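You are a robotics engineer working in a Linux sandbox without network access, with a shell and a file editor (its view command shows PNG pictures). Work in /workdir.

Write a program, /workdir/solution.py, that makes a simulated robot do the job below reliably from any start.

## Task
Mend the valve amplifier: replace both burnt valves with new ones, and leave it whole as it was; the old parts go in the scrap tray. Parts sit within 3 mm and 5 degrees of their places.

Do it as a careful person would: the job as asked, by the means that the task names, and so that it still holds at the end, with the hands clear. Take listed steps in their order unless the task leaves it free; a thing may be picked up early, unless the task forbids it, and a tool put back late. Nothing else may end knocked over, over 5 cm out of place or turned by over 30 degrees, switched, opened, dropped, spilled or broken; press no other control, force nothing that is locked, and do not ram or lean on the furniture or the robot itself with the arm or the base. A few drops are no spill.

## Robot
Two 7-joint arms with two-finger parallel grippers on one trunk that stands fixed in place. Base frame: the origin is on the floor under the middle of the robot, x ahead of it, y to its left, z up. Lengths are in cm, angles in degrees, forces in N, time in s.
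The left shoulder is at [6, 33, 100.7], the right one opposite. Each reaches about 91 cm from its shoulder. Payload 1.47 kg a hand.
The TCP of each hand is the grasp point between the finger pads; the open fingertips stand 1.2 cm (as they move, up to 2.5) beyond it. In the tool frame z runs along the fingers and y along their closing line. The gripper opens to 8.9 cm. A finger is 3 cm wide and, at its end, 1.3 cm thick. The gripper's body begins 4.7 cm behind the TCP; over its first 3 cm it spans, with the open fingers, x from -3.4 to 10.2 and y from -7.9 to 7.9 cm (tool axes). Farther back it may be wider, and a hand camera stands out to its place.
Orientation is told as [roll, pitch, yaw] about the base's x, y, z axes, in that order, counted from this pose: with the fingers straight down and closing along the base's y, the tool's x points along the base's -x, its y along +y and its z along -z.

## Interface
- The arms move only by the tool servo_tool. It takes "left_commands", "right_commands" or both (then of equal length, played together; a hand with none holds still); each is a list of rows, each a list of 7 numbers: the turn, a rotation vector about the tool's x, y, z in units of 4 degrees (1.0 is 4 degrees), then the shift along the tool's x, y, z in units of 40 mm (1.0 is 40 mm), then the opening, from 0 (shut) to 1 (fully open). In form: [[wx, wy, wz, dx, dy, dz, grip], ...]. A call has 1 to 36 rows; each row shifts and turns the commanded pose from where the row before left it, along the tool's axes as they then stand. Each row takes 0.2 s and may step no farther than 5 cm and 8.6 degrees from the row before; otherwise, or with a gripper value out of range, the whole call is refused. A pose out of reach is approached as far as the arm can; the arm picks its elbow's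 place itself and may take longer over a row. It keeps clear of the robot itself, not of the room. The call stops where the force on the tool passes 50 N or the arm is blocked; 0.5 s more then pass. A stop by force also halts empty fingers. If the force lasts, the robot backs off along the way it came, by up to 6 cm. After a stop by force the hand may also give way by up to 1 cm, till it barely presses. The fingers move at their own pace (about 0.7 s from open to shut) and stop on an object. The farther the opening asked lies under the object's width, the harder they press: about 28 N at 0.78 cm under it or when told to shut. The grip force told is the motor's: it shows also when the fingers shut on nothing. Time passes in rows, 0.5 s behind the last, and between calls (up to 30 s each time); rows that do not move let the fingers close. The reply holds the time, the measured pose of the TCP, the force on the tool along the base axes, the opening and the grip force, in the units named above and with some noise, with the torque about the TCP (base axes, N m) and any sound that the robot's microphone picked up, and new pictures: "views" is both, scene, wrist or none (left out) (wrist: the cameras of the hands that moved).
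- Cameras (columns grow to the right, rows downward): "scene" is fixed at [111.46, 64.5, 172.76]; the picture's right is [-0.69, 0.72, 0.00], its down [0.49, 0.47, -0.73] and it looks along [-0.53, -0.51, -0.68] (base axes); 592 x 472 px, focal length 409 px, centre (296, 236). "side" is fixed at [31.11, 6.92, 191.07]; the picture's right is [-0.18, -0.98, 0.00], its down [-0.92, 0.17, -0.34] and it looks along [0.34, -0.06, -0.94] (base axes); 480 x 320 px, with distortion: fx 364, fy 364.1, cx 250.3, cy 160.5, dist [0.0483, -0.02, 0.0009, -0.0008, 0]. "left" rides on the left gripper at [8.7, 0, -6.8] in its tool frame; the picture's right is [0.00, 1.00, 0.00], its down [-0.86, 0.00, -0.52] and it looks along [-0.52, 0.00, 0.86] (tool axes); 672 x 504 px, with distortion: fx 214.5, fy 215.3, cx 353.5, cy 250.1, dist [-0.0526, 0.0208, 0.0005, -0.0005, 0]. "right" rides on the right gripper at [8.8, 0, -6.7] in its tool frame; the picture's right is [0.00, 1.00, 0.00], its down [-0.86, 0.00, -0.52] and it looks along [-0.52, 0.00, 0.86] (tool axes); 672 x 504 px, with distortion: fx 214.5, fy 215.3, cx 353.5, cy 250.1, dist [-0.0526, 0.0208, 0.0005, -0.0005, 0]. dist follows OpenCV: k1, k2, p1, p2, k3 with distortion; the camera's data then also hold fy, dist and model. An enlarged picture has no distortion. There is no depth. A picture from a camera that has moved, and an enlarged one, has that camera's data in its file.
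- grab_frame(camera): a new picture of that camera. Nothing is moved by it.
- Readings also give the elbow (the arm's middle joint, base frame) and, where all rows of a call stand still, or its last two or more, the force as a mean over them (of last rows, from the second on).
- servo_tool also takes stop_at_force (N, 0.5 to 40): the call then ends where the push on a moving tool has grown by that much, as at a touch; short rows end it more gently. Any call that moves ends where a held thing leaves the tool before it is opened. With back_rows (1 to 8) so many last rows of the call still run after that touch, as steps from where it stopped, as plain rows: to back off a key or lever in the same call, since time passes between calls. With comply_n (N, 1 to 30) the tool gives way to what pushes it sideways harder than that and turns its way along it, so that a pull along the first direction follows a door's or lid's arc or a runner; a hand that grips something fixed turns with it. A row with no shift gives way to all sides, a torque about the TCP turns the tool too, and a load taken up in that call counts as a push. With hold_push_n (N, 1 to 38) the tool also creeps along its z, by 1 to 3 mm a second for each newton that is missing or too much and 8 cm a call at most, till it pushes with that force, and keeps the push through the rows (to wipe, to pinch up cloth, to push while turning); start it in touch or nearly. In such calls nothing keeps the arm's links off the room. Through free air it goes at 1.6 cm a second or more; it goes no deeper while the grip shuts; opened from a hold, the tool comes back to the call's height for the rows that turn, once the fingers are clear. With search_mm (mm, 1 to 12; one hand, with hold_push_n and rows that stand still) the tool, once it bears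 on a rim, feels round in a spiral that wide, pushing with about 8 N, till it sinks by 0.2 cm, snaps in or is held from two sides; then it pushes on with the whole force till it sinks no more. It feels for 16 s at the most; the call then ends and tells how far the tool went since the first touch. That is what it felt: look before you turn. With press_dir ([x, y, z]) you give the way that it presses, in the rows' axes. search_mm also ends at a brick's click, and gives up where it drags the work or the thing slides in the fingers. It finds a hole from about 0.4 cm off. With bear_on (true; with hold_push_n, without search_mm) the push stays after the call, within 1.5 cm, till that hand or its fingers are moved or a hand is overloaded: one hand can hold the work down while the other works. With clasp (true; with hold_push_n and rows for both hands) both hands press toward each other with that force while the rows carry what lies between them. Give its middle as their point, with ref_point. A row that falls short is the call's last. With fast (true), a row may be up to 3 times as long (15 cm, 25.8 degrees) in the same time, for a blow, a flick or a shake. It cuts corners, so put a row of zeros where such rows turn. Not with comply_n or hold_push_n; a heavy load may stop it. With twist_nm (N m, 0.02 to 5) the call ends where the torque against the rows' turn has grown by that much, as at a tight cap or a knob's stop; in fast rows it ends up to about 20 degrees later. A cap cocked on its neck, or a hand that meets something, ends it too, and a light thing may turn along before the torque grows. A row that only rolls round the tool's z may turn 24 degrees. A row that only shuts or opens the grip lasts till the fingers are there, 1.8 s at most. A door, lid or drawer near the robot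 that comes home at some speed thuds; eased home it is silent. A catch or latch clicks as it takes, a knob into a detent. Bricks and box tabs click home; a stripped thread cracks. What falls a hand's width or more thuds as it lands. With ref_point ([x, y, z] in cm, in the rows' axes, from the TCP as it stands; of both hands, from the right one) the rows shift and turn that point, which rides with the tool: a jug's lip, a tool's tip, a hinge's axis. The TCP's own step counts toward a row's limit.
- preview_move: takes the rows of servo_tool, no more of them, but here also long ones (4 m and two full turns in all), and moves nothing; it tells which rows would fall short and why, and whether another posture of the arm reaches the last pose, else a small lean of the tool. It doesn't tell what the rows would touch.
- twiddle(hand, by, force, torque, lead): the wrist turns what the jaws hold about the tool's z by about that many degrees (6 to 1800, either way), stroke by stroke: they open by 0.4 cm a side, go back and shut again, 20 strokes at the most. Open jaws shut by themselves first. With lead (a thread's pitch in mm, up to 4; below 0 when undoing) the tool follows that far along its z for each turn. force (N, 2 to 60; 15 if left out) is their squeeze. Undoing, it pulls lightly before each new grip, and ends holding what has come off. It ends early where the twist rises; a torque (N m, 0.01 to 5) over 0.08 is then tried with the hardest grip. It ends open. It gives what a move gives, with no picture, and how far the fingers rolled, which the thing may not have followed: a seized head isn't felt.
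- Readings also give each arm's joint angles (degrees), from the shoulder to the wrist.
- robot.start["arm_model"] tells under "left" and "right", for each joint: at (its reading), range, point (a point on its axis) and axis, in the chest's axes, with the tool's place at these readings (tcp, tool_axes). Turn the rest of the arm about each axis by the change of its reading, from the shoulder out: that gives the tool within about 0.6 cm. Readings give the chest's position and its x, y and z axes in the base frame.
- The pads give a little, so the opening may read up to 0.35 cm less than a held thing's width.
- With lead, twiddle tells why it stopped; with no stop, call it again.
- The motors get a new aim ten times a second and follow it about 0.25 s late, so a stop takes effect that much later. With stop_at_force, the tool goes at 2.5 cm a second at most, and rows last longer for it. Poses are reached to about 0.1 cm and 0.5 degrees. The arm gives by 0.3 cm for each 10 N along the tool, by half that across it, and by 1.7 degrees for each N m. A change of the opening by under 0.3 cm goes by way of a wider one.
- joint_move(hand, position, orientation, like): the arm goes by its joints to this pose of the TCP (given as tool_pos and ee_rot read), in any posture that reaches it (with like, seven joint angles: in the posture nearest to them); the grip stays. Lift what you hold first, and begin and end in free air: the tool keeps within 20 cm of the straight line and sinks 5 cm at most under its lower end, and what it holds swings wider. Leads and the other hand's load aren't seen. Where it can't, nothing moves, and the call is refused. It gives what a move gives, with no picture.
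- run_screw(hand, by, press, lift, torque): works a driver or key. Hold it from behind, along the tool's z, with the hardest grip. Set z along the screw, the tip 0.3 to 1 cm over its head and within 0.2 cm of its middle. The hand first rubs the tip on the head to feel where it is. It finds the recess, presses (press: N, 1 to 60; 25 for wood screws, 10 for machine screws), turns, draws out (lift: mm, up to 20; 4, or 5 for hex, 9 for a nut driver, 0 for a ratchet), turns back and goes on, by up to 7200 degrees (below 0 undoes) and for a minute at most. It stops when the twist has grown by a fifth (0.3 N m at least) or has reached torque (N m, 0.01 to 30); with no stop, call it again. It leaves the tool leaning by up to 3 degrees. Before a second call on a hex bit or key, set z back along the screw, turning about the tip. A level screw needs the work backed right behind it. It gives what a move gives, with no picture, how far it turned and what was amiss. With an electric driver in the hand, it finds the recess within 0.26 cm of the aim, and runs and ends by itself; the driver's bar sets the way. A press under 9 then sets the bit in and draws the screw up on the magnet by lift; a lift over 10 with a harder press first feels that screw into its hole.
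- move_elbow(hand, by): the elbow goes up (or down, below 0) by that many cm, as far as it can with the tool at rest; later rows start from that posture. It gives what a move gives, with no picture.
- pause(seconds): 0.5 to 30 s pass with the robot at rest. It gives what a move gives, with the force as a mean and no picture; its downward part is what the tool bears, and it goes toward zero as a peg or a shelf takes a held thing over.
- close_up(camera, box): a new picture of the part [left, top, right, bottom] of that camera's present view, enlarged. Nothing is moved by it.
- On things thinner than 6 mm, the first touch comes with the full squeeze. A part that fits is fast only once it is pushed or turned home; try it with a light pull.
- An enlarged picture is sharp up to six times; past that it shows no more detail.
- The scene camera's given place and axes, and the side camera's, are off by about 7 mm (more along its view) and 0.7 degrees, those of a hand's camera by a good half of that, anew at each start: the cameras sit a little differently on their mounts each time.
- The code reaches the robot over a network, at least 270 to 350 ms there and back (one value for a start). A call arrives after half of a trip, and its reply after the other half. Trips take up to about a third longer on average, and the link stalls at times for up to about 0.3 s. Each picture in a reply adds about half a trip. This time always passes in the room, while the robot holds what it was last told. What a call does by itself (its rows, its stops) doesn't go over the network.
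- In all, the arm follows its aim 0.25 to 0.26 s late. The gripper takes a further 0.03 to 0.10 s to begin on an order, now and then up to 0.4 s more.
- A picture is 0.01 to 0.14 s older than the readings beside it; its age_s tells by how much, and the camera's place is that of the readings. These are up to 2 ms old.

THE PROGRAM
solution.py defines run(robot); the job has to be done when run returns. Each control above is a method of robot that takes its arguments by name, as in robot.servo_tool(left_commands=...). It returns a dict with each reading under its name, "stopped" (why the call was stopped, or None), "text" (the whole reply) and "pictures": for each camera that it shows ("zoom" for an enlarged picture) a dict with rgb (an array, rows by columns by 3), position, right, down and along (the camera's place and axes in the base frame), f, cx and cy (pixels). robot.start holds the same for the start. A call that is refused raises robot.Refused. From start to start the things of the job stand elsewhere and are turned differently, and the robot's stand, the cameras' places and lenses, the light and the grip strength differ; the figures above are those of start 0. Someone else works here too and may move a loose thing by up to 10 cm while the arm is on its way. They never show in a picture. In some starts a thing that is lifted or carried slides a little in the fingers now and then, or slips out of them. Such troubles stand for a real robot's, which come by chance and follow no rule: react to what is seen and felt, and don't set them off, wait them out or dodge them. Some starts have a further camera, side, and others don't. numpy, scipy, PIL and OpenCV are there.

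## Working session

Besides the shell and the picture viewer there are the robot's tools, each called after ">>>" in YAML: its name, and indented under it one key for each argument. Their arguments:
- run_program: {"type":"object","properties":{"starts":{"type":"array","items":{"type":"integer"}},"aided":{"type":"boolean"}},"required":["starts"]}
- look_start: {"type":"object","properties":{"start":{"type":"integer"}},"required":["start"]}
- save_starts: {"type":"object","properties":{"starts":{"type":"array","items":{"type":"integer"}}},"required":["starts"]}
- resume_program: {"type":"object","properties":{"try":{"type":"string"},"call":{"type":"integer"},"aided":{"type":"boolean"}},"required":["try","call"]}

Start 0 reads:
time_s: 0.0
left_tool_pos: [34.68, 60.93, 108.16]
left_ee_rot: [0.0, 0.0, 0.0]
left_contact_force: [0.3, 0.4, 0.1]
left_ft_torque: [0.0, 0.01, 0.02]
left_grip_width: 8.88
left_grasp_force: 0.0
left_joint angles: [-35.9, -15.3, -7.2, 113.8, -1.9, 81.4, 137.5]
left_elbow: [3.65, 31.96, 130.38]
right_tool_pos: [36.36, -14.47, 112.7]
right_ee_rot: [-0.2, -0.1, 0.0]
right_contact_force: [0.2, -0.1, 0.3]
right_ft_torque: [0.01, 0.0, -0.01]
right_grip_width: 8.87
right_grasp_force: 0.0
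right_joint angles: [40.6, -22.5, -6.9, 112.6, -2.8, 89.9, -145.8]
right_elbow: [1.45, -37.84, 129.56]
chest position: [0.0, -0.01, 100.7]
chest axes: [[1.0, -0.0002, 0.0], [0.0002, 1.0, 0.0], [0.0, 0.0, 1.0]]
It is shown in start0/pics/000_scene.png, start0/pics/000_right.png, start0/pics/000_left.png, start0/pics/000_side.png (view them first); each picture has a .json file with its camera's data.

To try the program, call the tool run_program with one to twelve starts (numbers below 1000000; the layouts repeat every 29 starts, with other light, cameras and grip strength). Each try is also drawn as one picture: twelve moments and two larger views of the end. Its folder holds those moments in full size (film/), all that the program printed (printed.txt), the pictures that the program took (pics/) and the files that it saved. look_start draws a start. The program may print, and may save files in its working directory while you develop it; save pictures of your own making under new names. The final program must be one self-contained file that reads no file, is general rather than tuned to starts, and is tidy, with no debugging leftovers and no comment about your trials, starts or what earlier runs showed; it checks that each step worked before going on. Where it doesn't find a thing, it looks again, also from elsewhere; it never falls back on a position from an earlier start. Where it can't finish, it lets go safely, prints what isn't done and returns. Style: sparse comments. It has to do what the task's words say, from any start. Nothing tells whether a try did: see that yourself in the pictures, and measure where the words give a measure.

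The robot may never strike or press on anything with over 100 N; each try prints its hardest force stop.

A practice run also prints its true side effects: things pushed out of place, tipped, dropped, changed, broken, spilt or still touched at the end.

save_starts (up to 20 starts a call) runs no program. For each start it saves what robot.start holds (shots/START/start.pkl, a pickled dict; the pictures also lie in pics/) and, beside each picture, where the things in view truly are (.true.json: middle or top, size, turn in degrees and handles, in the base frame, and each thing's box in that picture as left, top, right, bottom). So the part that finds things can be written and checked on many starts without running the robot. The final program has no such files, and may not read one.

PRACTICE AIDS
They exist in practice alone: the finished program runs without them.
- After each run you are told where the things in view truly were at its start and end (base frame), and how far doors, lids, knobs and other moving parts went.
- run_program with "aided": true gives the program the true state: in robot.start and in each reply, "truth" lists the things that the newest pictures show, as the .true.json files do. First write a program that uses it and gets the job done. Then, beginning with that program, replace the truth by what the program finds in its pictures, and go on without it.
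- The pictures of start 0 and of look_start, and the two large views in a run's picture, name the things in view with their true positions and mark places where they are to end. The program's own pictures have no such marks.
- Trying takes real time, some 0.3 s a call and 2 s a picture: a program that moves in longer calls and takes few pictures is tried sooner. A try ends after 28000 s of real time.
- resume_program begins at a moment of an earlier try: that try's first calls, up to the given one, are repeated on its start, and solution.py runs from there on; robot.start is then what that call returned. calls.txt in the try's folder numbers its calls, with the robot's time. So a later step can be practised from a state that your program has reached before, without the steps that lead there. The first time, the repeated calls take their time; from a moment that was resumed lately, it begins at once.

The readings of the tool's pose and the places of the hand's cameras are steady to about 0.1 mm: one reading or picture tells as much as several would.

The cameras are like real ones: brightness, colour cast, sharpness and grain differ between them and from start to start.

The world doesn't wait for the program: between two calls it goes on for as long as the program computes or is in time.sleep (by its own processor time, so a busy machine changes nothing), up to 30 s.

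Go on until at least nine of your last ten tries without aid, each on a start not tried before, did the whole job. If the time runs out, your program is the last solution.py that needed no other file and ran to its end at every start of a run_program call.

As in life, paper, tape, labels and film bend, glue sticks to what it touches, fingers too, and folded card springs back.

```bash
cd /workdir; ls -laR . | head -60; cat start0/pics/*.json; nproc; free -g; python3 -c "import cv2, scipy, numpy; print(cv2.__version__, scipy.__version__, numpy.__version__)"
```

```text
.:
total 16
drwxr-xr-x  4 agent agent 4096 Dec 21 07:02 .
drwxr-xr-x 22 root  root  4096 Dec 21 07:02 ..
drwxr-xr-x  2 agent agent 4096 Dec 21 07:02 pics
drwxr-xr-x  3 agent agent 4096 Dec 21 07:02 start0

./pics:
total 8
drwxr-xr-x 2 agent agent 4096 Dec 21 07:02 .
drwxr-xr-x 4 agent agent 4096 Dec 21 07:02 ..

./start0:
total 12
drwxr-xr-x 3 agent agent 4096 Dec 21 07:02 .
drwxr-xr-x 4 agent agent 4096 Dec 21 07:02 ..
drwxr-xr-x 2 agent agent 4096 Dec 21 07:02 pics

./start0/pics:
total 1488
drwxr-xr-x 2 agent agent   4096 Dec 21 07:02 .
drwxr-xr-x 3 agent agent   4096 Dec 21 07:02 ..
-rw-r--r-- 1 agent agent    269 Jan  1  1970 000_left.json
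-rw-r--r-- 1 agent agent 420243 Jan  1  1970 000_left.png
-rw-r--r-- 1 agent agent    274 Jan  1  1970 000_right.json
-rw-r--r-- 1 agent agent 387470 Jan  1  1970 000_right.png
-rw-r--r-- 1 agent agent    196 Jan  1  1970 000_scene.json
-rw-r--r-- 1 agent agent 448094 Jan  1  1970 000_scene.png
-rw-r--r-- 1 agent agent    272 Jan  1  1970 000_side.json
-rw-r--r-- 1 agent agent 234981 Jan  1  1970 000_side.png
{"position": [26.1, 60.88, 114.85], "right": [-0.0005, 1.0, -0.001], "down": [0.8554, 0.001, 0.518], "along": [0.518, -0.0006, -0.8554], "f": 214.5, "cx": 353.5, "cy": 250.1, "fy": 215.3, "dist": [-0.0526, 0.0208, 0.0005, -0.0005, 0], "model": "radial", "age_s": 0.039}{"position": [27.65, -14.55, 119.24], "right": [-0.0006, 1.0, -0.0039], "down": [0.8545, 0.0026, 0.5194], "along": [0.5194, -0.003, -0.8545], "f": 214.5, "cx": 353.5, "cy": 250.1, "fy": 215.3, "dist": [-0.0526, 0.0208, 0.0005, -0.0005, 0], "model": "radial", "age_s": 0.037}{"position": [111.46, 64.5, 172.76], "right": [-0.6896, 0.7242, 0.0], "down": [0.4931, 0.4695, -0.7324], "along": [-0.5304, -0.5051, -0.6809], "f": 409.1, "cx": 296.0, "cy": 236.0, "age_s": 0.043}{"position": [31.11, 6.92, 191.07], "right": [-0.1839, -0.9829, 0.0], "down": [-0.9237, 0.1728, -0.342], "along": [0.3362, -0.0629, -0.9397], "f": 364.0, "cx": 250.3, "cy": 160.5, "fy": 364.1, "dist": [0.0483, -0.02, 0.0009, -0.0008, 0], "model": "radial", "age_s": 0.035}2
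               total        used        free      shared  buff/cache   available
Mem:               3           0           3           0           0           3
Swap:              0           0           0
4.12.0 1.16.1 2.3.5
```

View /workdir/start0/pics/000_scene.png

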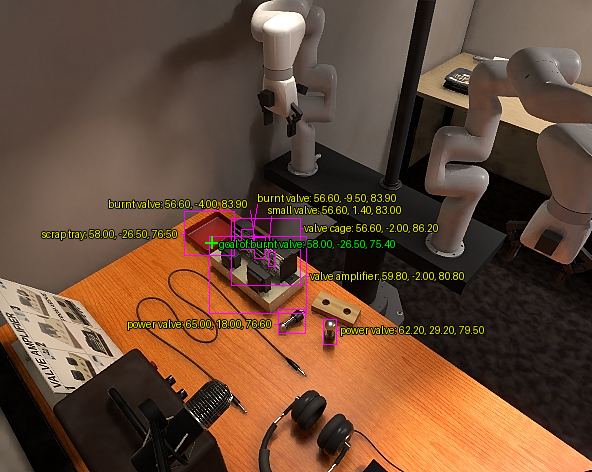

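View /workdir/start0/pics/000_right.png

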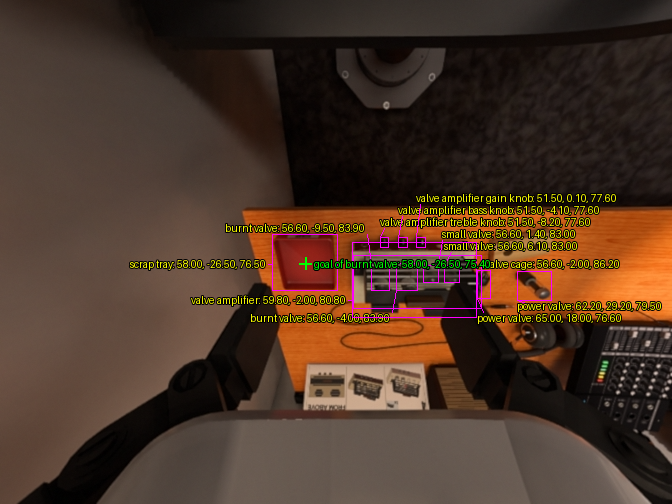

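View /workdir/start0/pics/000_left.png

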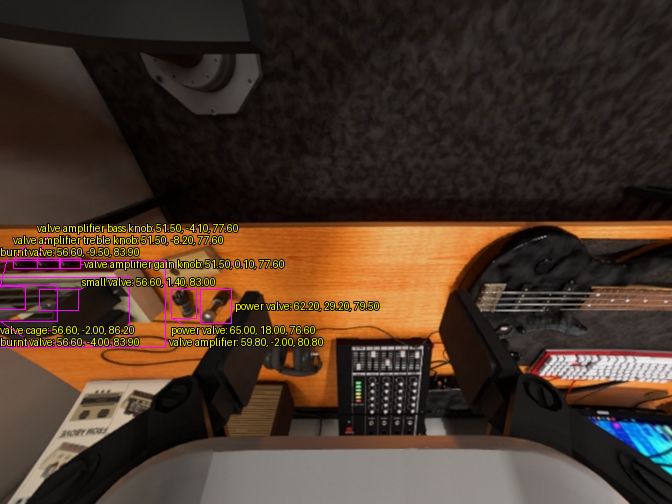

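View /workdir/start0/pics/000_side.png

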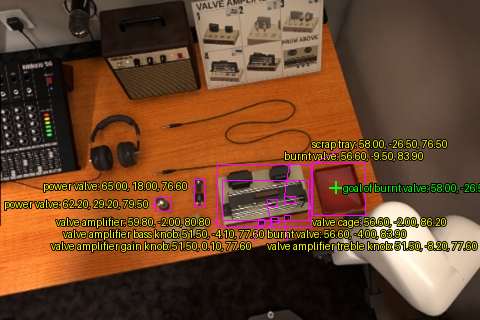

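>>> save_starts:
  starts: [0,1,2,3,4,5,6,7,8,9,10,11,12,13,14,15,16,17,18,19]

```text
shots/0: start.pkl, pics/000_scene.true.json, pics/000_right.true.json, pics/000_left.true.json, pics/000_side.true.json
shots/1: start.pkl, pics/000_scene.true.json, pics/000_right.true.json, pics/000_left.true.json, pics/000_side.true.json
shots/2: start.pkl, pics/000_scene.true.json, pics/000_right.true.json, pics/000_left.true.json, pics/000_side.true.json
shots/3: start.pkl, pics/000_scene.true.json, pics/000_right.true.json, pics/000_left.true.json, pics/000_side.true.json
shots/4: start.pkl, pics/000_scene.true.json, pics/000_right.true.json, pics/000_left.true.json, pics/000_side.true.json
shots/5: start.pkl, pics/000_scene.true.json, pics/000_right.true.json, pics/000_left.true.json, pics/000_side.true.json
shots/6: start.pkl, pics/000_scene.true.json, pics/000_right.true.json, pics/000_left.true.json, pics/000_side.true.json
shots/7: start.pkl, pics/000_scene.true.json, pics/000_right.true.json, pics/000_left.true.json, pics/000_side.true.json
shots/8: start.pkl, pics/000_scene.true.json, pics/000_right.true.json, pics/000_left.true.json, pics/000_side.true.json
shots/9: start.pkl, pics/000_scene.true.json, pics/000_right.true.json, pics/000_left.true.json, pics/000_side.true.json
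shots/10: start.pkl, pics/000_scene.true.json, pics/000_right.true.json, pics/000_left.true.json, pics/000_side.true.json
shots/11: start.pkl, pics/000_scene.true.json, pics/000_right.true.json, pics/000_left.true.json, pics/000_side.true.json
shots/12: start.pkl, pics/000_scene.true.json, pics/000_right.true.json, pics/000_left.true.json, pics/000_side.true.json
shots/13: start.pkl, pics/000_scene.true.json, pics/000_right.true.json, pics/000_left.true.json, pics/000_side.true.json
shots/14: start.pkl, pics/000_scene.true.json, pics/000_right.true.json, pics/000_left.true.json, pics/000_side.true.json
shots/15: start.pkl, pics/000_scene.true.json, pics/000_right.true.json, pics/000_left.true.json, pics/000_side.true.json
shots/16: start.pkl, pics/000_scene.true.json, pics/000_right.true.json, pics/000_left.true.json, pics/000_side.true.json
shots/17: start.pkl, pics/000_scene.true.json, pics/000_right.true.json, pics/000_left.true.json, pics/000_side.true.json
shots/18: start.pkl, pics/000_scene.true.json, pics/000_right.true.json, pics/000_left.true.json, pics/000_side.true.json
shots/19: start.pkl, pics/000_scene.true.json, pics/000_right.true.json, pics/000_left.true.json, pics/000_side.true.json
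```

```bash
cd /workdir; ls -R shots | head -40; cat shots/0/pics/*scene*.true.json
```

```text
shots:
0
1
10
11
12
13
14
15
16
17
18
19
2
3
4
5
6
7
8
9

shots/0:
pics
start.pkl

shots/0/pics:
000_left.json
000_left.png
000_left.true.json
000_right.json
000_right.png
000_right.true.json
000_scene.json
000_scene.png
000_scene.true.json
000_side.json
000_side.png
000_side.true.json

{"time_s": 0.0, "things": [{"name": "valve cage", "centre": [56.6, -2.0, 86.2], "size": [26.4, 6.8, 11.5], "yaw": -90.0, "tilt": 0, "foot_top_z": [80.5, 92.0], "box": [231, 218, 300, 285]}, {"name": "small valve", "centre": [56.6, 6.1, 83.0], "size": [2.1, 2.0, 5.7], "yaw": -90.0, "tilt": 0, "foot_top_z": [80.1, 85.8]}, {"name": "small valve", "centre": [56.6, 1.4, 83.0], "size": [2.1, 2.0, 5.7], "yaw": -90.0, "tilt": 0, "foot_top_z": [80.1, 85.8], "box": [268, 251, 275, 266]}, {"name": "power valve", "centre": [62.2, 29.2, 79.5], "size": [3.2, 3.2, 9.0], "yaw": 70.0, "tilt": 0, "foot_top_z": [75.0, 84.0], "box": [323, 319, 336, 344]}, {"name": "power valve", "centre": [65.0, 18.0, 76.6], "size": [3.2, 3.2, 9.0], "yaw": 95.0, "tilt": 92, "foot_top_z": [74.5, 78.6], "box": [278, 309, 305, 333]}, {"name": "burnt valve", "centre": [56.6, -4.0, 83.9], "size": [3.2, 3.2, 9.0], "yaw": -90.0, "tilt": 0, "foot_top_z": [79.4, 88.4], "box": [254, 237, 265, 258]}, {"name": "burnt valve", "centre": [56.6, -9.5, 83.9], "size": [3.2, 3.2, 9.0], "yaw": -90.0, "tilt": 0, "foot_top_z": [79.4, 88.4], "box": [241, 229, 253, 249]}, {"name": "scrap tray", "top": [58.0, -26.5, 75.4], "size": [12.9, 14.4], "yaw": -90.0}, {"name": "valve amplifier treble knob", "centre": [51.5, -8.2, 77.6], "handles": [[51.3, -8.2, 77.6]], "moves": "turns", "axis": [1.0, 0.0, 0.0], "pivot": [52.3, -8.2, 77.6], "now": 150.0, "shut_open":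 [0.0, 300.0]}, {"name": "valve amplifier bass knob", "centre": [51.5, -4.1, 77.6], "handles": [[51.3, -4.1, 77.6]], "moves": "turns", "axis": [1.0, 0.0, 0.0], "pivot": [52.3, -4.1, 77.6], "now": 150.0, "shut_open": [0.0, 300.0]}, {"name": "valve amplifier gain knob", "centre": [51.5, 0.1, 77.6], "handles": [[51.3, 0.1, 77.6]], "moves": "turns", "axis": [1.0, 0.0, 0.0], "pivot": [52.3, 0.1, 77.6], "now": 150.0, "shut_open": [0.0, 300.0]}, {"name": "valve amplifier", "centre": [59.8, -2.0, 80.8], "size": [27.0, 15.0, 11.7], "yaw": -90.0, "tilt": 0, "foot_top_z": [75.0, 86.7], "box": [209, 236, 306, 313]}, {"name": "scrap tray", "centre": [58.0, -26.5, 76.5], "size": [13.5, 15.0, 3.0], "yaw": -90.0, "tilt": 0, "foot_top_z": [75.0, 78.0], "box": [184, 211, 234, 255]}]}
```

>>> save_starts:
  starts: [20,21,22,23,24,25,26,27,28,29,30,31,32,33,34,35,36,37,38,39]

```text
shots/20: start.pkl, pics/000_scene.true.json, pics/000_right.true.json, pics/000_left.true.json, pics/000_side.true.json
shots/21: start.pkl, pics/000_scene.true.json, pics/000_right.true.json, pics/000_left.true.json, pics/000_side.true.json
shots/22: start.pkl, pics/000_scene.true.json, pics/000_right.true.json, pics/000_left.true.json, pics/000_side.true.json
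shots/23: start.pkl, pics/000_scene.true.json, pics/000_right.true.json, pics/000_left.true.json, pics/000_side.true.json
shots/24: start.pkl, pics/000_scene.true.json, pics/000_right.true.json, pics/000_left.true.json, pics/000_side.true.json
shots/25: start.pkl, pics/000_scene.true.json, pics/000_right.true.json, pics/000_left.true.json, pics/000_side.true.json
shots/26: start.pkl, pics/000_scene.true.json, pics/000_right.true.json, pics/000_left.true.json, pics/000_side.true.json
shots/27: start.pkl, pics/000_scene.true.json, pics/000_right.true.json, pics/000_left.true.json, pics/000_side.true.json
shots/28: start.pkl, pics/000_scene.true.json, pics/000_right.true.json, pics/000_left.true.json, pics/000_side.true.json
shots/29: start.pkl, pics/000_scene.true.json, pics/000_right.true.json, pics/000_left.true.json, pics/000_side.true.json
shots/30: start.pkl, pics/000_scene.true.json, pics/000_right.true.json, pics/000_left.true.json, pics/000_side.true.json
shots/31: start.pkl, pics/000_scene.true.json, pics/000_right.true.json, pics/000_left.true.json, pics/000_side.true.json
shots/32: start.pkl, pics/000_scene.true.json, pics/000_right.true.json, pics/000_left.true.json, pics/000_side.true.json
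shots/33: start.pkl, pics/000_scene.true.json, pics/000_right.true.json, pics/000_left.true.json, pics/000_side.true.json
shots/34: start.pkl, pics/000_scene.true.json, pics/000_right.true.json, pics/000_left.true.json, pics/000_side.true.json
shots/35: start.pkl, pics/000_scene.true.json, pics/000_right.true.json, pics/000_left.true.json, pics/000_side.true.json
shots/36: start.pkl, pics/000_scene.true.json, pics/000_right.true.json, pics/000_left.true.json, pics/000_side.true.json
shots/37: start.pkl, pics/000_scene.true.json, pics/000_right.true.json, pics/000_left.true.json, pics/000_side.true.json
shots/38: start.pkl, pics/000_scene.true.json, pics/000_right.true.json, pics/000_left.true.json, pics/000_side.true.json
shots/39: start.pkl, pics/000_scene.true.json, pics/000_right.true.json, pics/000_left.true.json, pics/000_side.true.json
```

```bash
cd /workdir; cat > summ.py <<'E'
import json,pickle,glob,sys
import numpy as np
for s in range(40):
    st=pickle.load(open(f'shots/{s}/start.pkl','rb'))
    th={}
    for f in glob.glob(f'shots/{s}/pics/*.true.json'):
        for t in json.load(open(f))['things']:
            if 'centre' in t and 'size' in t: th[(t['name'],tuple(t['centre']))]=t
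    print('---',s,list(st['pictures']),st['left_tool_pos'],st['right_tool_pos'],st['chest position'] if 'chest position' in st else '')
    for k in sorted(th):
        t=th[k]; print('   ',t['name'],t['centre'],t['size'],t['yaw'],t['tilt'])
st=pickle.load(open('shots/0/start.pkl','rb'))
for k,v in st.items():
    if k!='pictures': print(k,v)
E
python3 summ.py > summ.txt; head -150 summ.txt; tail -60 summ.txt | cut -c1-3000
```

```text
--- 0 ['scene', 'right', 'left', 'side'] [34.68, 60.93, 108.16] [36.36, -14.47, 112.7] [0.0, -0.01, 100.7]
    burnt valve [56.6, -9.5, 83.9] [3.2, 3.2, 9.0] -90.0 0
    burnt valve [56.6, -4.0, 83.9] [3.2, 3.2, 9.0] -90.0 0
    power valve [62.2, 29.2, 79.5] [3.2, 3.2, 9.0] 70.0 0
    power valve [65.0, 18.0, 76.6] [3.2, 3.2, 9.0] 95.0 92
    scrap tray [58.0, -26.5, 76.5] [13.5, 15.0, 3.0] -90.0 0
    small valve [56.6, 1.4, 83.0] [2.1, 2.0, 5.7] -90.0 0
    small valve [56.6, 6.1, 83.0] [2.1, 2.0, 5.7] -90.0 0
    valve amplifier [59.8, -2.0, 80.8] [27.0, 15.0, 11.7] -90.0 0
    valve cage [56.6, -2.0, 86.2] [26.4, 6.8, 11.5] -90.0 0
--- 1 ['scene', 'right', 'left', 'side'] [38.66, 6.27, 113.55] [39.8, -23.63, 106.45] [-0.0, -0.02, 100.71]
    burnt valve [56.6, -19.5, 83.9] [3.2, 3.2, 9.0] -90.0 0
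    burnt valve [56.6, -14.0, 83.9] [3.2, 3.2, 9.0] -90.0 0
    power valve [47.1, 15.3, 79.5] [3.2, 3.2, 9.0] -102.0 0
    power valve [60.2, 11.0, 79.5] [3.2, 3.2, 9.0] 161.0 0
    scrap tray [58.0, -36.5, 76.5] [13.5, 15.0, 3.0] -90.0 0
    small valve [56.6, -8.6, 83.0] [2.1, 2.0, 5.7] -90.0 0
    small valve [56.6, -3.9, 83.0] [2.1, 2.0, 5.7] -90.0 0
    valve amplifier [59.8, -12.0, 80.8] [27.0, 15.0, 11.7] -90.0 0
    valve cage [56.6, -12.0, 86.2] [26.4, 6.8, 11.5] -90.0 0
    valve holder [54.0, 13.0, 76.3] [13.0, 6.0, 2.6] -90.0 0
--- 2 ['scene', 'right', 'left', 'side'] [41.69, 20.09, 106.93] [41.63, -20.19, 106.44] [0.01, -0.0, 100.7]
    burnt valve [56.6, -14.5, 83.9] [3.2, 3.2, 9.0] -90.0 0
    burnt valve [56.6, -9.0, 83.9] [3.2, 3.2, 9.0] -90.0 0
    power valve [53.6, 29.9, 79.5] [3.2, 3.2, 9.0] -26.0 0
    power valve [59.6, 25.1, 79.5] [3.2, 3.2, 9.0] -66.0 0
    scrap tray [58.0, -31.5, 76.5] [13.5, 15.0, 3.0] -90.0 0
    small valve [56.6, -3.6, 83.0] [2.1, 2.0, 5.7] -90.0 0
    small valve [56.6, 1.1, 83.0] [2.1, 2.0, 5.7] -90.0 0
    valve amplifier [59.8, -7.0, 80.8] [27.0, 15.0, 11.7] -90.0 0
    valve cage [56.6, -7.0, 86.2] [26.4, 6.8, 11.5] -90.0 0
    valve holder [54.0, 18.0, 76.3] [13.0, 6.0, 2.6] -90.0 0
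--- 3 ['scene', 'right', 'left', 'side'] [43.99, 14.42, 104.77] [41.71, -20.0, 107.34] [-0.02, -0.02, 100.68]
    burnt valve [41.6, -14.5, 83.9] [3.2, 3.2, 9.0] -90.0 0
    burnt valve [41.6, -9.0, 83.9] [3.2, 3.2, 9.0] -90.0 0
    power valve [44.8, 25.9, 79.5] [3.2, 3.2, 9.0] 161.0 0
    power valve [48.0, 15.7, 79.5] [3.2, 3.2, 9.0] 28.0 0
    scrap tray [43.0, -31.5, 76.5] [13.5, 15.0, 3.0] -90.0 0
    small valve [41.6, -3.6, 83.0] [2.1, 2.0, 5.7] -90.0 0
    small valve [41.6, 1.1, 83.0] [2.1, 2.0, 5.7] -90.0 0
    straight instrument plug [59.0, 23.3, 75.6] [1.3, 1.3, 7.4] 0.0 90
    valve amplifier [44.8, -7.0, 80.8] [27.0, 15.0, 11.7] -90.0 0
    valve cage [41.6, -7.0, 86.2] [26.4, 6.8, 11.5] -90.0 0
    valve holder [39.0, 18.0, 76.3] [13.0, 6.0, 2.6] -90.0 0
--- 4 ['scene', 'right', 'left', 'side'] [42.83, 17.52, 105.13] [41.2, -21.15, 106.41] [0.01, 0.0, 100.7]
    burnt valve [56.6, -9.5, 83.9] [3.2, 3.2, 9.0] -90.0 0
    burnt valve [56.6, -4.0, 83.9] [3.2, 3.2, 9.0] -90.0 0
    power valve [47.0, 2.8, 79.5] [3.2, 3.2, 9.0] -26.0 0
    power valve [66.2, 30.1, 79.5] [3.2, 3.2, 9.0] -147.0 0
    scrap tray [58.0, -26.5, 76.5] [13.5, 15.0, 3.0] -90.0 0
    small valve [56.6, 1.4, 83.0] [2.1, 2.0, 5.7] -90.0 0
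    small valve [56.6, 6.1, 83.0] [2.1, 2.0, 5.7] -90.0 0
    straight instrument plug [74.0, 28.3, 75.6] [1.3, 1.3, 7.4] 0.0 90
    valve amplifier [59.8, -2.0, 80.8] [27.0, 15.0, 11.7] -90.0 0
    valve cage [56.6, -2.0, 86.2] [26.4, 6.8, 11.5] -90.0 0
    valve holder [60.6, 22.3, 76.3] [13.0, 6.0, 2.6] -101.0 0
--- 5 ['scene', 'right', 'left', 'side'] [35.17, 17.19, 110.33] [35.5, -16.52, 109.54] [0.01, -0.02, 100.68]
    burnt valve [51.6, -9.5, 83.9] [3.2, 3.2, 9.0] -90.0 0
    burnt valve [51.6, -4.0, 83.9] [3.2, 3.2, 9.0] -90.0 0
    power valve [43.8, 9.9, 79.5] [3.2, 3.2, 9.0] 64.0 0
    power valve [55.1, 31.6, 79.5] [3.2, 3.2, 9.0] 144.0 0
    scrap tray [53.0, -26.5, 76.5] [13.5, 15.0, 3.0] -90.0 0
    small valve [51.6, 1.4, 83.0] [2.1, 2.0, 5.7] -90.0 0
    small valve [51.6, 6.1, 83.0] [2.1, 2.0, 5.7] -90.0 0
    valve amplifier [54.8, -2.0, 80.8] [27.0, 15.0, 11.7] -90.0 0
    valve cage [51.6, -2.0, 86.2] [26.4, 6.8, 11.5] -90.0 0
    valve holder [49.0, 23.0, 76.3] [13.0, 6.0, 2.6] -90.0 0
--- 6 ['scene', 'right', 'left', 'side'] [42.91, 17.37, 102.98] [39.49, -24.15, 111.15] [-0.01, -0.0, 100.71]
    burnt valve [46.6, -14.5, 83.9] [3.2, 3.2, 9.0] -90.0 0
    burnt valve [46.6, -9.0, 83.9] [3.2, 3.2, 9.0] -90.0 0
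    power valve [49.2, 29.9, 79.5] [3.2, 3.2, 9.0] -130.0 0
    power valve [53.8, 10.0, 79.5] [3.2, 3.2, 9.0] -162.0 0
    scrap tray [48.0, -31.5, 76.5] [13.5, 15.0, 3.0] -90.0 0
    small valve [46.6, -3.6, 83.0] [2.1, 2.0, 5.7] -90.0 0
    small valve [46.6, 1.1, 83.0] [2.1, 2.0, 5.7] -90.0 0
    straight instrument plug [64.0, 23.3, 75.6] [1.3, 1.3, 7.4] 0.0 90
    valve amplifier [49.8, -7.0, 80.8] [27.0, 15.0, 11.7] -90.0 0
    valve cage [46.6, -7.0, 86.2] [26.4, 6.8, 11.5] -90.0 0
    valve holder [44.0, 18.0, 76.3] [13.0, 6.0, 2.6] -90.0 0
--- 7 ['scene', 'right', 'left', 'side'] [39.94, 23.34, 109.37] [44.4, -13.06, 104.4] [0.01, -0.0, 100.71]
    burnt valve [41.6, -9.5, 83.9] [3.2, 3.2, 9.0] -90.0 0
    burnt valve [41.6, -4.0, 83.9] [3.2, 3.2, 9.0] -90.0 0
    power valve [40.5, 35.5, 79.5] [3.2, 3.2, 9.0] 157.0 0
    power valve [43.9, 18.1, 79.5] [3.2, 3.2, 9.0] 137.0 0
    scrap tray [43.0, -26.5, 76.5] [13.5, 15.0, 3.0] -90.0 0
    small valve [41.6, 1.4, 83.0] [2.1, 2.0, 5.7] -90.0 0
    small valve [41.6, 6.1, 83.0] [2.1, 2.0, 5.7] -90.0 0
    straight instrument plug [59.0, 28.3, 75.6] [1.3, 1.3, 7.4] 0.0 90
    valve amplifier [44.8, -2.0, 80.8] [27.0, 15.0, 11.7] -90.0 0
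    valve cage [41.6, -2.0, 86.2] [26.4, 6.8, 11.5] -90.0 0
    valve holder [50.2, 24.1, 76.3] [13.0, 6.0, 2.6] -108.0 0
--- 8 ['scene', 'right', 'left', 'side'] [40.56, 22.34, 110.02] [37.33, -11.94, 112.59] [-0.01, 0.0, 100.71]
    burnt valve [51.6, -9.5, 83.9] [3.2, 3.2, 9.0] -90.0 0
    burnt valve [51.6, -4.0, 83.9] [3.2, 3.2, 9.0] -90.0 0
    power valve [42.0, 17.0, 79.5] [3.2, 3.2, 9.0] 67.0 0
    power valve [56.4, 21.6, 79.5] [3.2, 3.2, 9.0] -134.0 0
    scrap tray [53.0, -26.5, 76.5] [13.5, 15.0, 3.0] -90.0 0
    small valve [51.6, 1.4, 83.0] [2.1, 2.0, 5.7] -90.0 0
    small valve [51.6, 6.1, 83.0] [2.1, 2.0, 5.7] -90.0 0
    straight instrument plug [69.0, 28.3, 75.6] [1.3, 1.3, 7.4] 0.0 90
    valve amplifier [54.8, -2.0, 80.8] [27.0, 15.0, 11.7] -90.0 0
    valve cage [51.6, -2.0, 86.2] [26.4, 6.8, 11.5] -90.0 0
    valve holder [50.2, 26.6, 76.3] [13.0, 6.0, 2.6] -80.0 0
--- 9 ['scene', 'right', 'left', 'side'] [37.45, 11.43, 106.7] [33.97, -19.51, 113.64] [-0.01, 0.02, 100.69]
    burnt valve [46.6, -14.5, 83.9] [3.2, 3.2, 9.0] -90.0 0
    burnt valve [46.6, -9.0, 83.9] [3.2, 3.2, 9.0] -90.0 0
    power valve [37.6, 23.3, 79.5] [3.2, 3.2, 9.0] -43.0 0
    power valve [39.0, 29.0, 79.5] [3.2, 3.2, 9.0] -23.0 0
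    scrap tray [48.0, -31.5, 76.5] [13.5, 15.0, 3.0] -90.0 0
    small valve [46.6, -3.6, 83.0] [2.1, 2.0, 5.7] -90.0 0
    small valve [46.6, 1.1, 83.0] [2.1, 2.0, 5.7] -90.0 0
    straight instrument plug [64.0, 23.3, 75.6] [1.3, 1.3, 7.4] 0.0 90
    valve amplifier [49.8, -7.0, 80.8] [27.0, 15.0, 11.7] -90.0 0
    valve cage [46.6, -7.0, 86.2] [26.4, 6.8, 11.5] -90.0 0
    valve holder [44.0, 18.0, 76.3] [13.0, 6.0, 2.6] -90.0 0
--- 10 ['scene', 'right', 'left', 'side'] [36.5, 14.2, 109.65] [41.36, -20.72, 106.04] [0.01, 0.0, 100.7]
    burnt valve [51.6, -9.5, 83.9] [3.2, 3.2, 9.0] -90.0 0
    burnt valve [51.6, -4.0, 83.9] [3.2, 3.2, 9.0] -90.0 0
    power valve [42.7, 30.8, 79.5] [3.2, 3.2, 9.0] 28.0 0
    power valve [44.1, -3.1, 79.5] [3.2, 3.2, 9.0] 9.0 0
    scrap tray [53.0, -26.5, 76.5] [13.5, 15.0, 3.0] -90.0 0
    small valve [51.6, 1.4, 83.0] [2.1, 2.0, 5.7] -90.0 0
    small valve [51.6, 6.1, 83.0] [2.1, 2.0, 5.7] -90.0 0
    valve amplifier [54.8, -2.0, 80.8] [27.0, 15.0, 11.7] -90.0 0
    valve cage [51.6, -2.0, 86.2] [26.4, 6.8, 11.5] -90.0 0
    valve holder [49.0, 23.0, 76.3] [13.0, 6.0, 2.6] -90.0 0
--- 11 ['scene', 'right', 'left', 'side'] [33.98, 19.47, 111.25] [36.42, -14.39, 112.97] [0.0, 0.01, 100.69]
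    burnt valve [56.6, -9.5, 83.9] [3.2, 3.2, 9.0] -90.0 0
    burnt valve [56.6, -4.0, 83.9] [3.2, 3.2, 9.0] -90.0 0
    power valve [47.1, 21.9, 79.5] [3.2, 3.2, 9.0] -45.0 0
    power valve [60.8, 25.5, 79.5] [3.2, 3.2, 9.0] 120.0 0
    scrap tray [58.0, -26.5, 76.5] [13.5, 15.0, 3.0] -90.0 0
    small valve [56.6, 1.4, 83.0] [2.1, 2.0, 5.7] -90.0 0
    small valve [56.6, 6.1, 83.0] [2.1, 2.0, 5.7] -90.0 0
    valve amplifier [59.8, -2.0, 80.8] [27.0, 15.0, 11.7] -90.0 0
    valve cage [56.6, -2.0, 86.2] [26.4, 6.8, 11.5] -90.0 0
    valve holder [52.4, 21.1, 76.3] [13.0, 6.0, 2.6] -95.0 0
--- 12 ['scene', 'right', 'left', 'side'] [44.26, 13.52, 104.88] [42.37, -18.65, 104.2] [0.0, -0.01, 100.7]
    burnt valve [46.6, -14.5, 83.9] [3.2, 3.2, 9.0] -90.0 0
    burnt valve [46.6, -9.0, 83.9] [3.2, 3.2, 9.0] -90.0 0
    power valve [37.9, 21.6, 79.5] [3.2, 3.2, 9.0] -19.0 0
    power valve [42.3, 30.4, 79.5] [3.2, 3.2, 9.0] -103.0 0
    scrap tray [48.0, -31.5, 76.5] [13.5, 15.0, 3.0] -90.0 0
    small valve [46.6, -3.6, 83.0] [2.1, 2.0, 5.7] -90.0 0
    small valve [46.6, 1.1, 83.0] [2.1, 2.0, 5.7] -90.0 0
    straight instrument plug [64.0, 23.3, 75.6] [1.3, 1.3, 7.4] 0.0 90
    valve amplifier [49.8, -7.0, 80.8] [27.0, 15.0, 11.7] -90.0 0
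    valve cage [46.6, -7.0, 86.2] [26.4, 6.8, 11.5] -90.0 0
    valve holder [44.0, 18.0, 76.3] [13.0, 6.0, 2.6] -90.0 0
--- 13 ['scene', 'right', 'left', 'side'] [43.39, 16.11, 104.38] [37.27, -12.0, 113.31] [-0.01, -0.0, 100.68]
    power valve [37.6, 23.3, 79.5] [3.2, 3.2, 9.0] -43.0 0
    power valve [39.0, 29.0, 79.5] [3.2, 3.2, 9.0] -23.0 0
    scrap tray [48.0, -31.5, 76.5] [13.5, 15.0, 3.0] -90.0 0
    small valve [46.6, -3.6, 83.0] [2.1, 2.0, 5.7] -90.0 0
    small valve [46.6, 1.1, 83.0] [2.1, 2.0, 5.7] -90.0 0
    straight instrument plug [64.0, 23.3, 75.6] [1.3, 1.3, 7.4] 0.0 90
    valve amplifier [49.8, -7.0, 80.8] [27.0, 15.0, 11.7] -90.0 0
    valve cage [46.6, -7.0, 86.2] [26.4, 6.8, 11.5] -90.0 0
    valve holder [44.0, 18.0, 76.3] [13.0, 6.0, 2.6] -90.0 0
--- 39 ['scene', 'right', 'left', 'side'] [36.54, 14.08, 107.89] [43.62, -15.48, 103.15] [-0.02, -0.0, 100.7]
    burnt valve [51.6, -9.5, 83.9] [3.2, 3.2, 9.0] -90.0 0
    burnt valve [51.6, -4.0, 83.9] [3.2, 3.2, 9.0] -90.0 0
    power valve [42.7, 30.8, 79.5] [3.2, 3.2, 9.0] 28.0 0
    power valve [44.1, -3.1, 79.5] [3.2, 3.2, 9.0] 9.0 0
    scrap tray [53.0, -26.5, 76.5] [13.5, 15.0, 3.0] -90.0 0
    small valve [51.6, 1.4, 83.0] [2.1, 2.0, 5.7] -90.0 0
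    small valve [51.6, 6.1, 83.0] [2.1, 2.0, 5.7] -90.0 0
    valve amplifier [54.8, -2.0, 80.8] [27.0, 15.0, 11.7] -90.0 0
    valve cage [51.6, -2.0, 86.2] [26.4, 6.8, 11.5] -90.0 0
    valve holder [49.0, 23.0, 76.3] [13.0, 6.0, 2.6] -90.0 0
stopped None
text time_s: 0.0
left_tool_pos: [34.68, 60.93, 108.16]
left_ee_rot: [0.0, 0.0, 0.0]
left_contact_force: [0.3, 0.4, 0.1]
left_ft_torque: [0.0, 0.01, 0.02]
left_grip_width: 8.88
left_grasp_force: 0.0
left_joint angles: [-35.9, -15.3, -7.2, 113.8, -1.9, 81.4, 137.5]
left_elbow: [3.65, 31.96, 130.38]
right_tool_pos: [36.36, -14.47, 112.7]
right_ee_rot: [-0.2, -0.1, 0.0]
right_contact_force: [0.2, -0.1, 0.3]
right_ft_torque: [0.01, 0.0, -0.01]
right_grip_width: 8.87
right_grasp_force: 0.0
right_joint angles: [40.6, -22.5, -6.9, 112.6, -2.8, 89.9, -145.8]
right_elbow: [1.45, -37.84, 129.56]
chest position: [0.0, -0.01, 100.7]
chest axes: [[1.0, -0.0002, 0.0], [0.0002, 1.0, 0.0], [0.0, 0.0, 1.0]]
time_s 0.0
left_tool_pos [34.68, 60.93, 108.16]
left_ee_rot [0.0, 0.0, 0.0]
left_contact_force [0.3, 0.4, 0.1]
left_ft_torque [0.0, 0.01, 0.02]
left_grip_width 8.88
left_grasp_force 0.0
left_joint angles [-35.9, -15.3, -7.2, 113.8, -1.9, 81.4, 137.5]
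left_elbow [3.65, 31.96, 130.38]
right_tool_pos [36.36, -14.47, 112.7]
right_ee_rot [-0.2, -0.1, 0.0]
right_contact_force [0.2, -0.1, 0.3]
right_ft_torque [0.01, 0.0, -0.01]
right_grip_width 8.87
right_grasp_force 0.0
right_joint angles [40.6, -22.5, -6.9, 112.6, -2.8, 89.9, -145.8]
right_elbow [1.45, -37.84, 129.56]
chest position [0.0, -0.01, 100.7]
chest axes [[1.0, -0.0002, 0.0], [0.0002, 1.0, 0.0], [0.0, 0.0, 1.0]]
arm_model {'left': {'at': [-35.85, -15.25, -7.21, 113.8, -1.91, 81.35, 137.48], 'range': [[-175.0, 175.0], [-116.0, 118.0], [-175.0, 175.0], [-3.0, 181.0], [-175.0, 175.0], [-95.0, 178.0], [-175.0, 175.0]], 'point': [[6.0, 33.0, 0.0], [6.0, 33.0, 0.0], [-0.25, 28.49, 28.27], [3.44, 31.96, 29.64], [29.08, 55.83, 32.14], [29.08, 55.83, 32.14], [34.68, 60.96, 22.44]], 'axis': [[0.0, 0.0, -1.0], [-0.5857, 0.8106, 0.0], [0.2132, 0.1541, -0.9648], [-0.6792, 0.7332, -0.033], [-0.7286, -0.6682, 0.1505], [-0.6759, 0.737, 0.0], [0.0001, 0.0001, 1.0]], 'slides': [False, False, False, False, False, False, False], 'tcp': [34.68, 60.96, 7.46], 'tool_axes': [[-1.0, 0.0, 0.0001], [0.0, 1.0, -0.0001], [-0.0001, -0.0001, -1.0]]}, 'right': {'at': [40.62, -22.54, -6.9, 112.58, -2.82, 89.85, -145.77], 'range': [[-175.0, 175.0], [-116.0, 118.0], [-175.0, 175.0], [-3.0, 181.0], [-175.0, 175.0], [-95.0, 178.0], [-175.0, 175.0]], 'point': [[6.0, -33.0, 0.0], [6.0, -33.0, 0.0], [-2.53, -40.31, 27.06], [1.54, -37.66, 29.06], [30.07, -18.66, 36.69], [30.07, -18.66, 36.69], [36.36, -14.41, 26.98]], 'axis': [[0.0, 0.0, 1.0], [-0.651, 0.7591, 0.0], [-0.291, -0.2496, 0.9236], [-0.5621, 0.8258, 0.046], [0.8266, 0.5628, -0.0033], [-0.5628, 0.8266, -0.0031], [0.0012, -0.003, -1.0]], 'slides': [False, False, False, False, False, False, False], 'tcp': [36.38, -14.46, 12.0], 'tool_axes': [[-1.0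, -0.0003, -0.0012], [-0.0003, 1.0, -0.003], [0.0012, -0.003, -1.0]]}}
```

```bash
cd /workdir; awk '/^--- /{s=$2} s<29 && (/^---/ || /power valve/ || /holder/ || /amplifier/ || /tray/ )' summ.txt | sed 's/\[3.2, 3.2, 9.0\]//; s/\[13.5, 15.0, 3.0\]//;s/\[27.0, 15.0, 11.7\]//;s/\[13.0, 6.0, 2.6\]//' | awk '/^---/{printf "\n%s %s: ", $1,$2; next} {gsub(/ +/," "); printf "%s |", $0}' | sed 's/power valve/V/g; s/valve holder/H/; s/valve amplifier/A/; s/scrap tray/T/' | head -31; grep -o "^    [a-z ]*" summ.txt | sort | uniq -c; grep -c side summ.txt
cat > mont.py <<'E'
import sys
from PIL import Image
def mont(files,out,cols,scale=1.0):
    ims=[Image.open(f).convert('RGB') for f in files]
    ims=[i.resize((int(i.width*scale),int(i.height*scale)),Image.LANCZOS) for i in ims]
    w=max(i.width for i in ims);h=max(i.height for i in ims)
    rows=(len(ims)+cols-1)//cols
    M=Image.new('RGB',(w*cols,h*rows))
    for k,i in enumerate(ims): M.paste(i,((k%cols)*w,(k//cols)*h))
    M.save(out)
if __name__=='__main__':
    mont(sys.argv[4:],sys.argv[1],int(sys.argv[2]),float(sys.argv[3]))
E
mkdir -p v; python3 mont.py v/m1.png 3 1 shots/{1,2,3,4,5,6,7,8,9}/pics/000_scene.png
```

```text
--- 0:  V [62.2, 29.2, 79.5] 70.0 0 | V [65.0, 18.0, 76.6] 95.0 92 | T [58.0, -26.5, 76.5] -90.0 0 | A [59.8, -2.0, 80.8] -90.0 0 |
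--- 1:  V [47.1, 15.3, 79.5] -102.0 0 | V [60.2, 11.0, 79.5] 161.0 0 | T [58.0, -36.5, 76.5] -90.0 0 | A [59.8, -12.0, 80.8] -90.0 0 | H [54.0, 13.0, 76.3] -90.0 0 |
--- 2:  V [53.6, 29.9, 79.5] -26.0 0 | V [59.6, 25.1, 79.5] -66.0 0 | T [58.0, -31.5, 76.5] -90.0 0 | A [59.8, -7.0, 80.8] -90.0 0 | H [54.0, 18.0, 76.3] -90.0 0 |
--- 3:  V [44.8, 25.9, 79.5] 161.0 0 | V [48.0, 15.7, 79.5] 28.0 0 | T [43.0, -31.5, 76.5] -90.0 0 | A [44.8, -7.0, 80.8] -90.0 0 | H [39.0, 18.0, 76.3] -90.0 0 |
--- 4:  V [47.0, 2.8, 79.5] -26.0 0 | V [66.2, 30.1, 79.5] -147.0 0 | T [58.0, -26.5, 76.5] -90.0 0 | A [59.8, -2.0, 80.8] -90.0 0 | H [60.6, 22.3, 76.3] -101.0 0 |
--- 5:  V [43.8, 9.9, 79.5] 64.0 0 | V [55.1, 31.6, 79.5] 144.0 0 | T [53.0, -26.5, 76.5] -90.0 0 | A [54.8, -2.0, 80.8] -90.0 0 | H [49.0, 23.0, 76.3] -90.0 0 |
--- 6:  V [49.2, 29.9, 79.5] -130.0 0 | V [53.8, 10.0, 79.5] -162.0 0 | T [48.0, -31.5, 76.5] -90.0 0 | A [49.8, -7.0, 80.8] -90.0 0 | H [44.0, 18.0, 76.3] -90.0 0 |
--- 7:  V [40.5, 35.5, 79.5] 157.0 0 | V [43.9, 18.1, 79.5] 137.0 0 | T [43.0, -26.5, 76.5] -90.0 0 | A [44.8, -2.0, 80.8] -90.0 0 | H [50.2, 24.1, 76.3] -108.0 0 |
--- 8:  V [42.0, 17.0, 79.5] 67.0 0 | V [56.4, 21.6, 79.5] -134.0 0 | T [53.0, -26.5, 76.5] -90.0 0 | A [54.8, -2.0, 80.8] -90.0 0 | H [50.2, 26.6, 76.3] -80.0 0 |
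--- 9:  V [37.6, 23.3, 79.5] -43.0 0 | V [39.0, 29.0, 79.5] -23.0 0 | T [48.0, -31.5, 76.5] -90.0 0 | A [49.8, -7.0, 80.8] -90.0 0 | H [44.0, 18.0, 76.3] -90.0 0 |
--- 10:  V [42.7, 30.8, 79.5] 28.0 0 | V [44.1, -3.1, 79.5] 9.0 0 | T [53.0, -26.5, 76.5] -90.0 0 | A [54.8, -2.0, 80.8] -90.0 0 | H [49.0, 23.0, 76.3] -90.0 0 |
--- 11:  V [47.1, 21.9, 79.5] -45.0 0 | V [60.8, 25.5, 79.5] 120.0 0 | T [58.0, -26.5, 76.5] -90.0 0 | A [59.8, -2.0, 80.8] -90.0 0 | H [52.4, 21.1, 76.3] -95.0 0 |
--- 12:  V [37.9, 21.6, 79.5] -19.0 0 | V [42.3, 30.4, 79.5] -103.0 0 | T [48.0, -31.5, 76.5] -90.0 0 | A [49.8, -7.0, 80.8] -90.0 0 | H [44.0, 18.0, 76.3] -90.0 0 |
--- 13:  V [57.0, 32.6, 79.5] 90.0 0 | V [68.0, 15.0, 79.5] -110.0 0 | A [64.8, -2.0, 80.8] -90.0 0 | H [61.0, 20.7, 76.3] -69.0 0 |
--- 14:  V [43.6, -7.8, 79.5] -175.0 0 | V [44.6, 18.4, 79.5] -84.0 0 | T [53.0, -31.5, 76.5] -90.0 0 | A [54.8, -7.0, 80.8] -90.0 0 | H [48.9, 15.6, 76.3] -103.0 0 |
--- 15:  V [40.6, 21.7, 79.5] 157.0 0 | V [55.7, 18.4, 79.5] -101.0 0 | T [53.0, -26.5, 76.5] -90.0 0 | A [54.8, -2.0, 80.8] -90.0 0 | H [45.8, 25.0, 76.3] -91.0 0 |
--- 16:  V [43.1, 10.4, 79.5] -144.0 0 | V [62.1, 15.9, 79.5] 84.0 0 | T [53.0, -26.5, 76.5] -90.0 0 | A [54.8, -2.0, 80.8] -90.0 0 | H [54.9, 22.0, 76.3] -74.0 0 |
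--- 17:  V [38.2, 20.3, 79.5] -112.0 0 | V [47.6, 36.0, 79.5] 160.0 0 | T [48.0, -26.5, 76.5] -90.0 0 | A [49.8, -2.0, 80.8] -90.0 0 | H [48.4, 28.3, 76.3] -122.0 0 |
--- 18:  V [48.3, 30.3, 79.5] -33.0 0 | V [53.1, 18.9, 79.5] 56.0 0 | T [48.0, -31.5, 76.5] -90.0 0 | A [49.8, -7.0, 80.8] -90.0 0 | H [44.0, 18.0, 76.3] -90.0 0 |
--- 19:  V [37.1, 11.8, 79.5] -116.0 0 | V [56.9, 30.5, 79.5] -118.0 0 | T [48.0, -26.5, 76.5] -90.0 0 | A [49.8, -2.0, 80.8] -90.0 0 | H [51.6, 22.9, 76.3] -93.0 0 |
--- 20:  V [54.0, 9.5, 79.5] 18.0 0 | V [66.7, 31.4, 79.5] 8.0 0 | A [64.8, -2.0, 80.8] -90.0 0 | H [59.0, 23.0, 76.3] -90.0 0 |
--- 21:  V [47.0, 1.9, 79.5] -133.0 0 | V [64.4, 26.2, 79.5] -156.0 0 | T [58.0, -26.5, 76.5] -90.0 0 | A [59.8, -2.0, 80.8] -90.0 0 | H [59.1, 27.4, 76.3] -123.0 0 |
--- 22:  V [53.3, 23.5, 79.5] -47.0 0 | V [73.3, 27.5, 79.5] -35.0 0 |
--- 23:  V [28.6, -8.4, 79.5] -107.0 0 | V [34.8, 31.1, 79.5] -165.0 0 | T [38.0, -31.5, 76.5] -90.0 0 | A [39.8, -7.0, 80.8] -90.0 0 | H [34.0, 18.0, 76.3] -90.0 0 |
--- 24:  V [48.9, 40.9, 76.6] -11.0 92 | V [60.2, 20.3, 79.5] -142.0 0 | T [53.0, -26.5, 76.5] -90.0 0 | A [54.8, -2.0, 80.8] -90.0 0 | H [50.4, 28.1, 76.3] -100.0 0 |
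--- 25:  V [36.7, 27.4, 79.5] 80.0 0 | V [37.3, 12.0, 79.5] -21.0 0 | T [48.0, -31.5, 76.5] -90.0 0 | A [49.8, -7.0, 80.8] -90.0 0 | H [44.0, 18.0, 76.3] -90.0 0 |
--- 26:  V [59.1, 24.7, 79.5] -1.0 0 | V [60.1, 18.1, 79.5] -113.0 0 | T [53.0, -26.5, 76.5] -90.0 0 | A [54.8, -2.0, 80.8] -90.0 0 | H [49.0, 23.0, 76.3] -90.0 0 |
--- 27:  V [52.9, 31.9, 79.5] 117.0 0 | V [57.2, 15.1, 76.6] 94.0 92 | A [64.8, -2.0, 80.8] -90.0 0 | H [66.1, 22.5, 76.3] -88.0 0 |
--- 28:  V [42.0, 8.9, 79.5] -139.0 0 | V [50.2, 26.0, 79.5] 162.0 0 | T [53.0, -36.5, 76.5] -90.0 0 | A [54.8, -12.0, 80.8] -90.0 0 | H [49.0, 13.0, 76.3] -90.0 0 |     80     burnt valve 
     80     power valve 
     35     scrap tray 
     80     small valve 
     18     straight instrument plug 
     39     valve amplifier 
     40     valve cage 
     37     valve holder 
40
```

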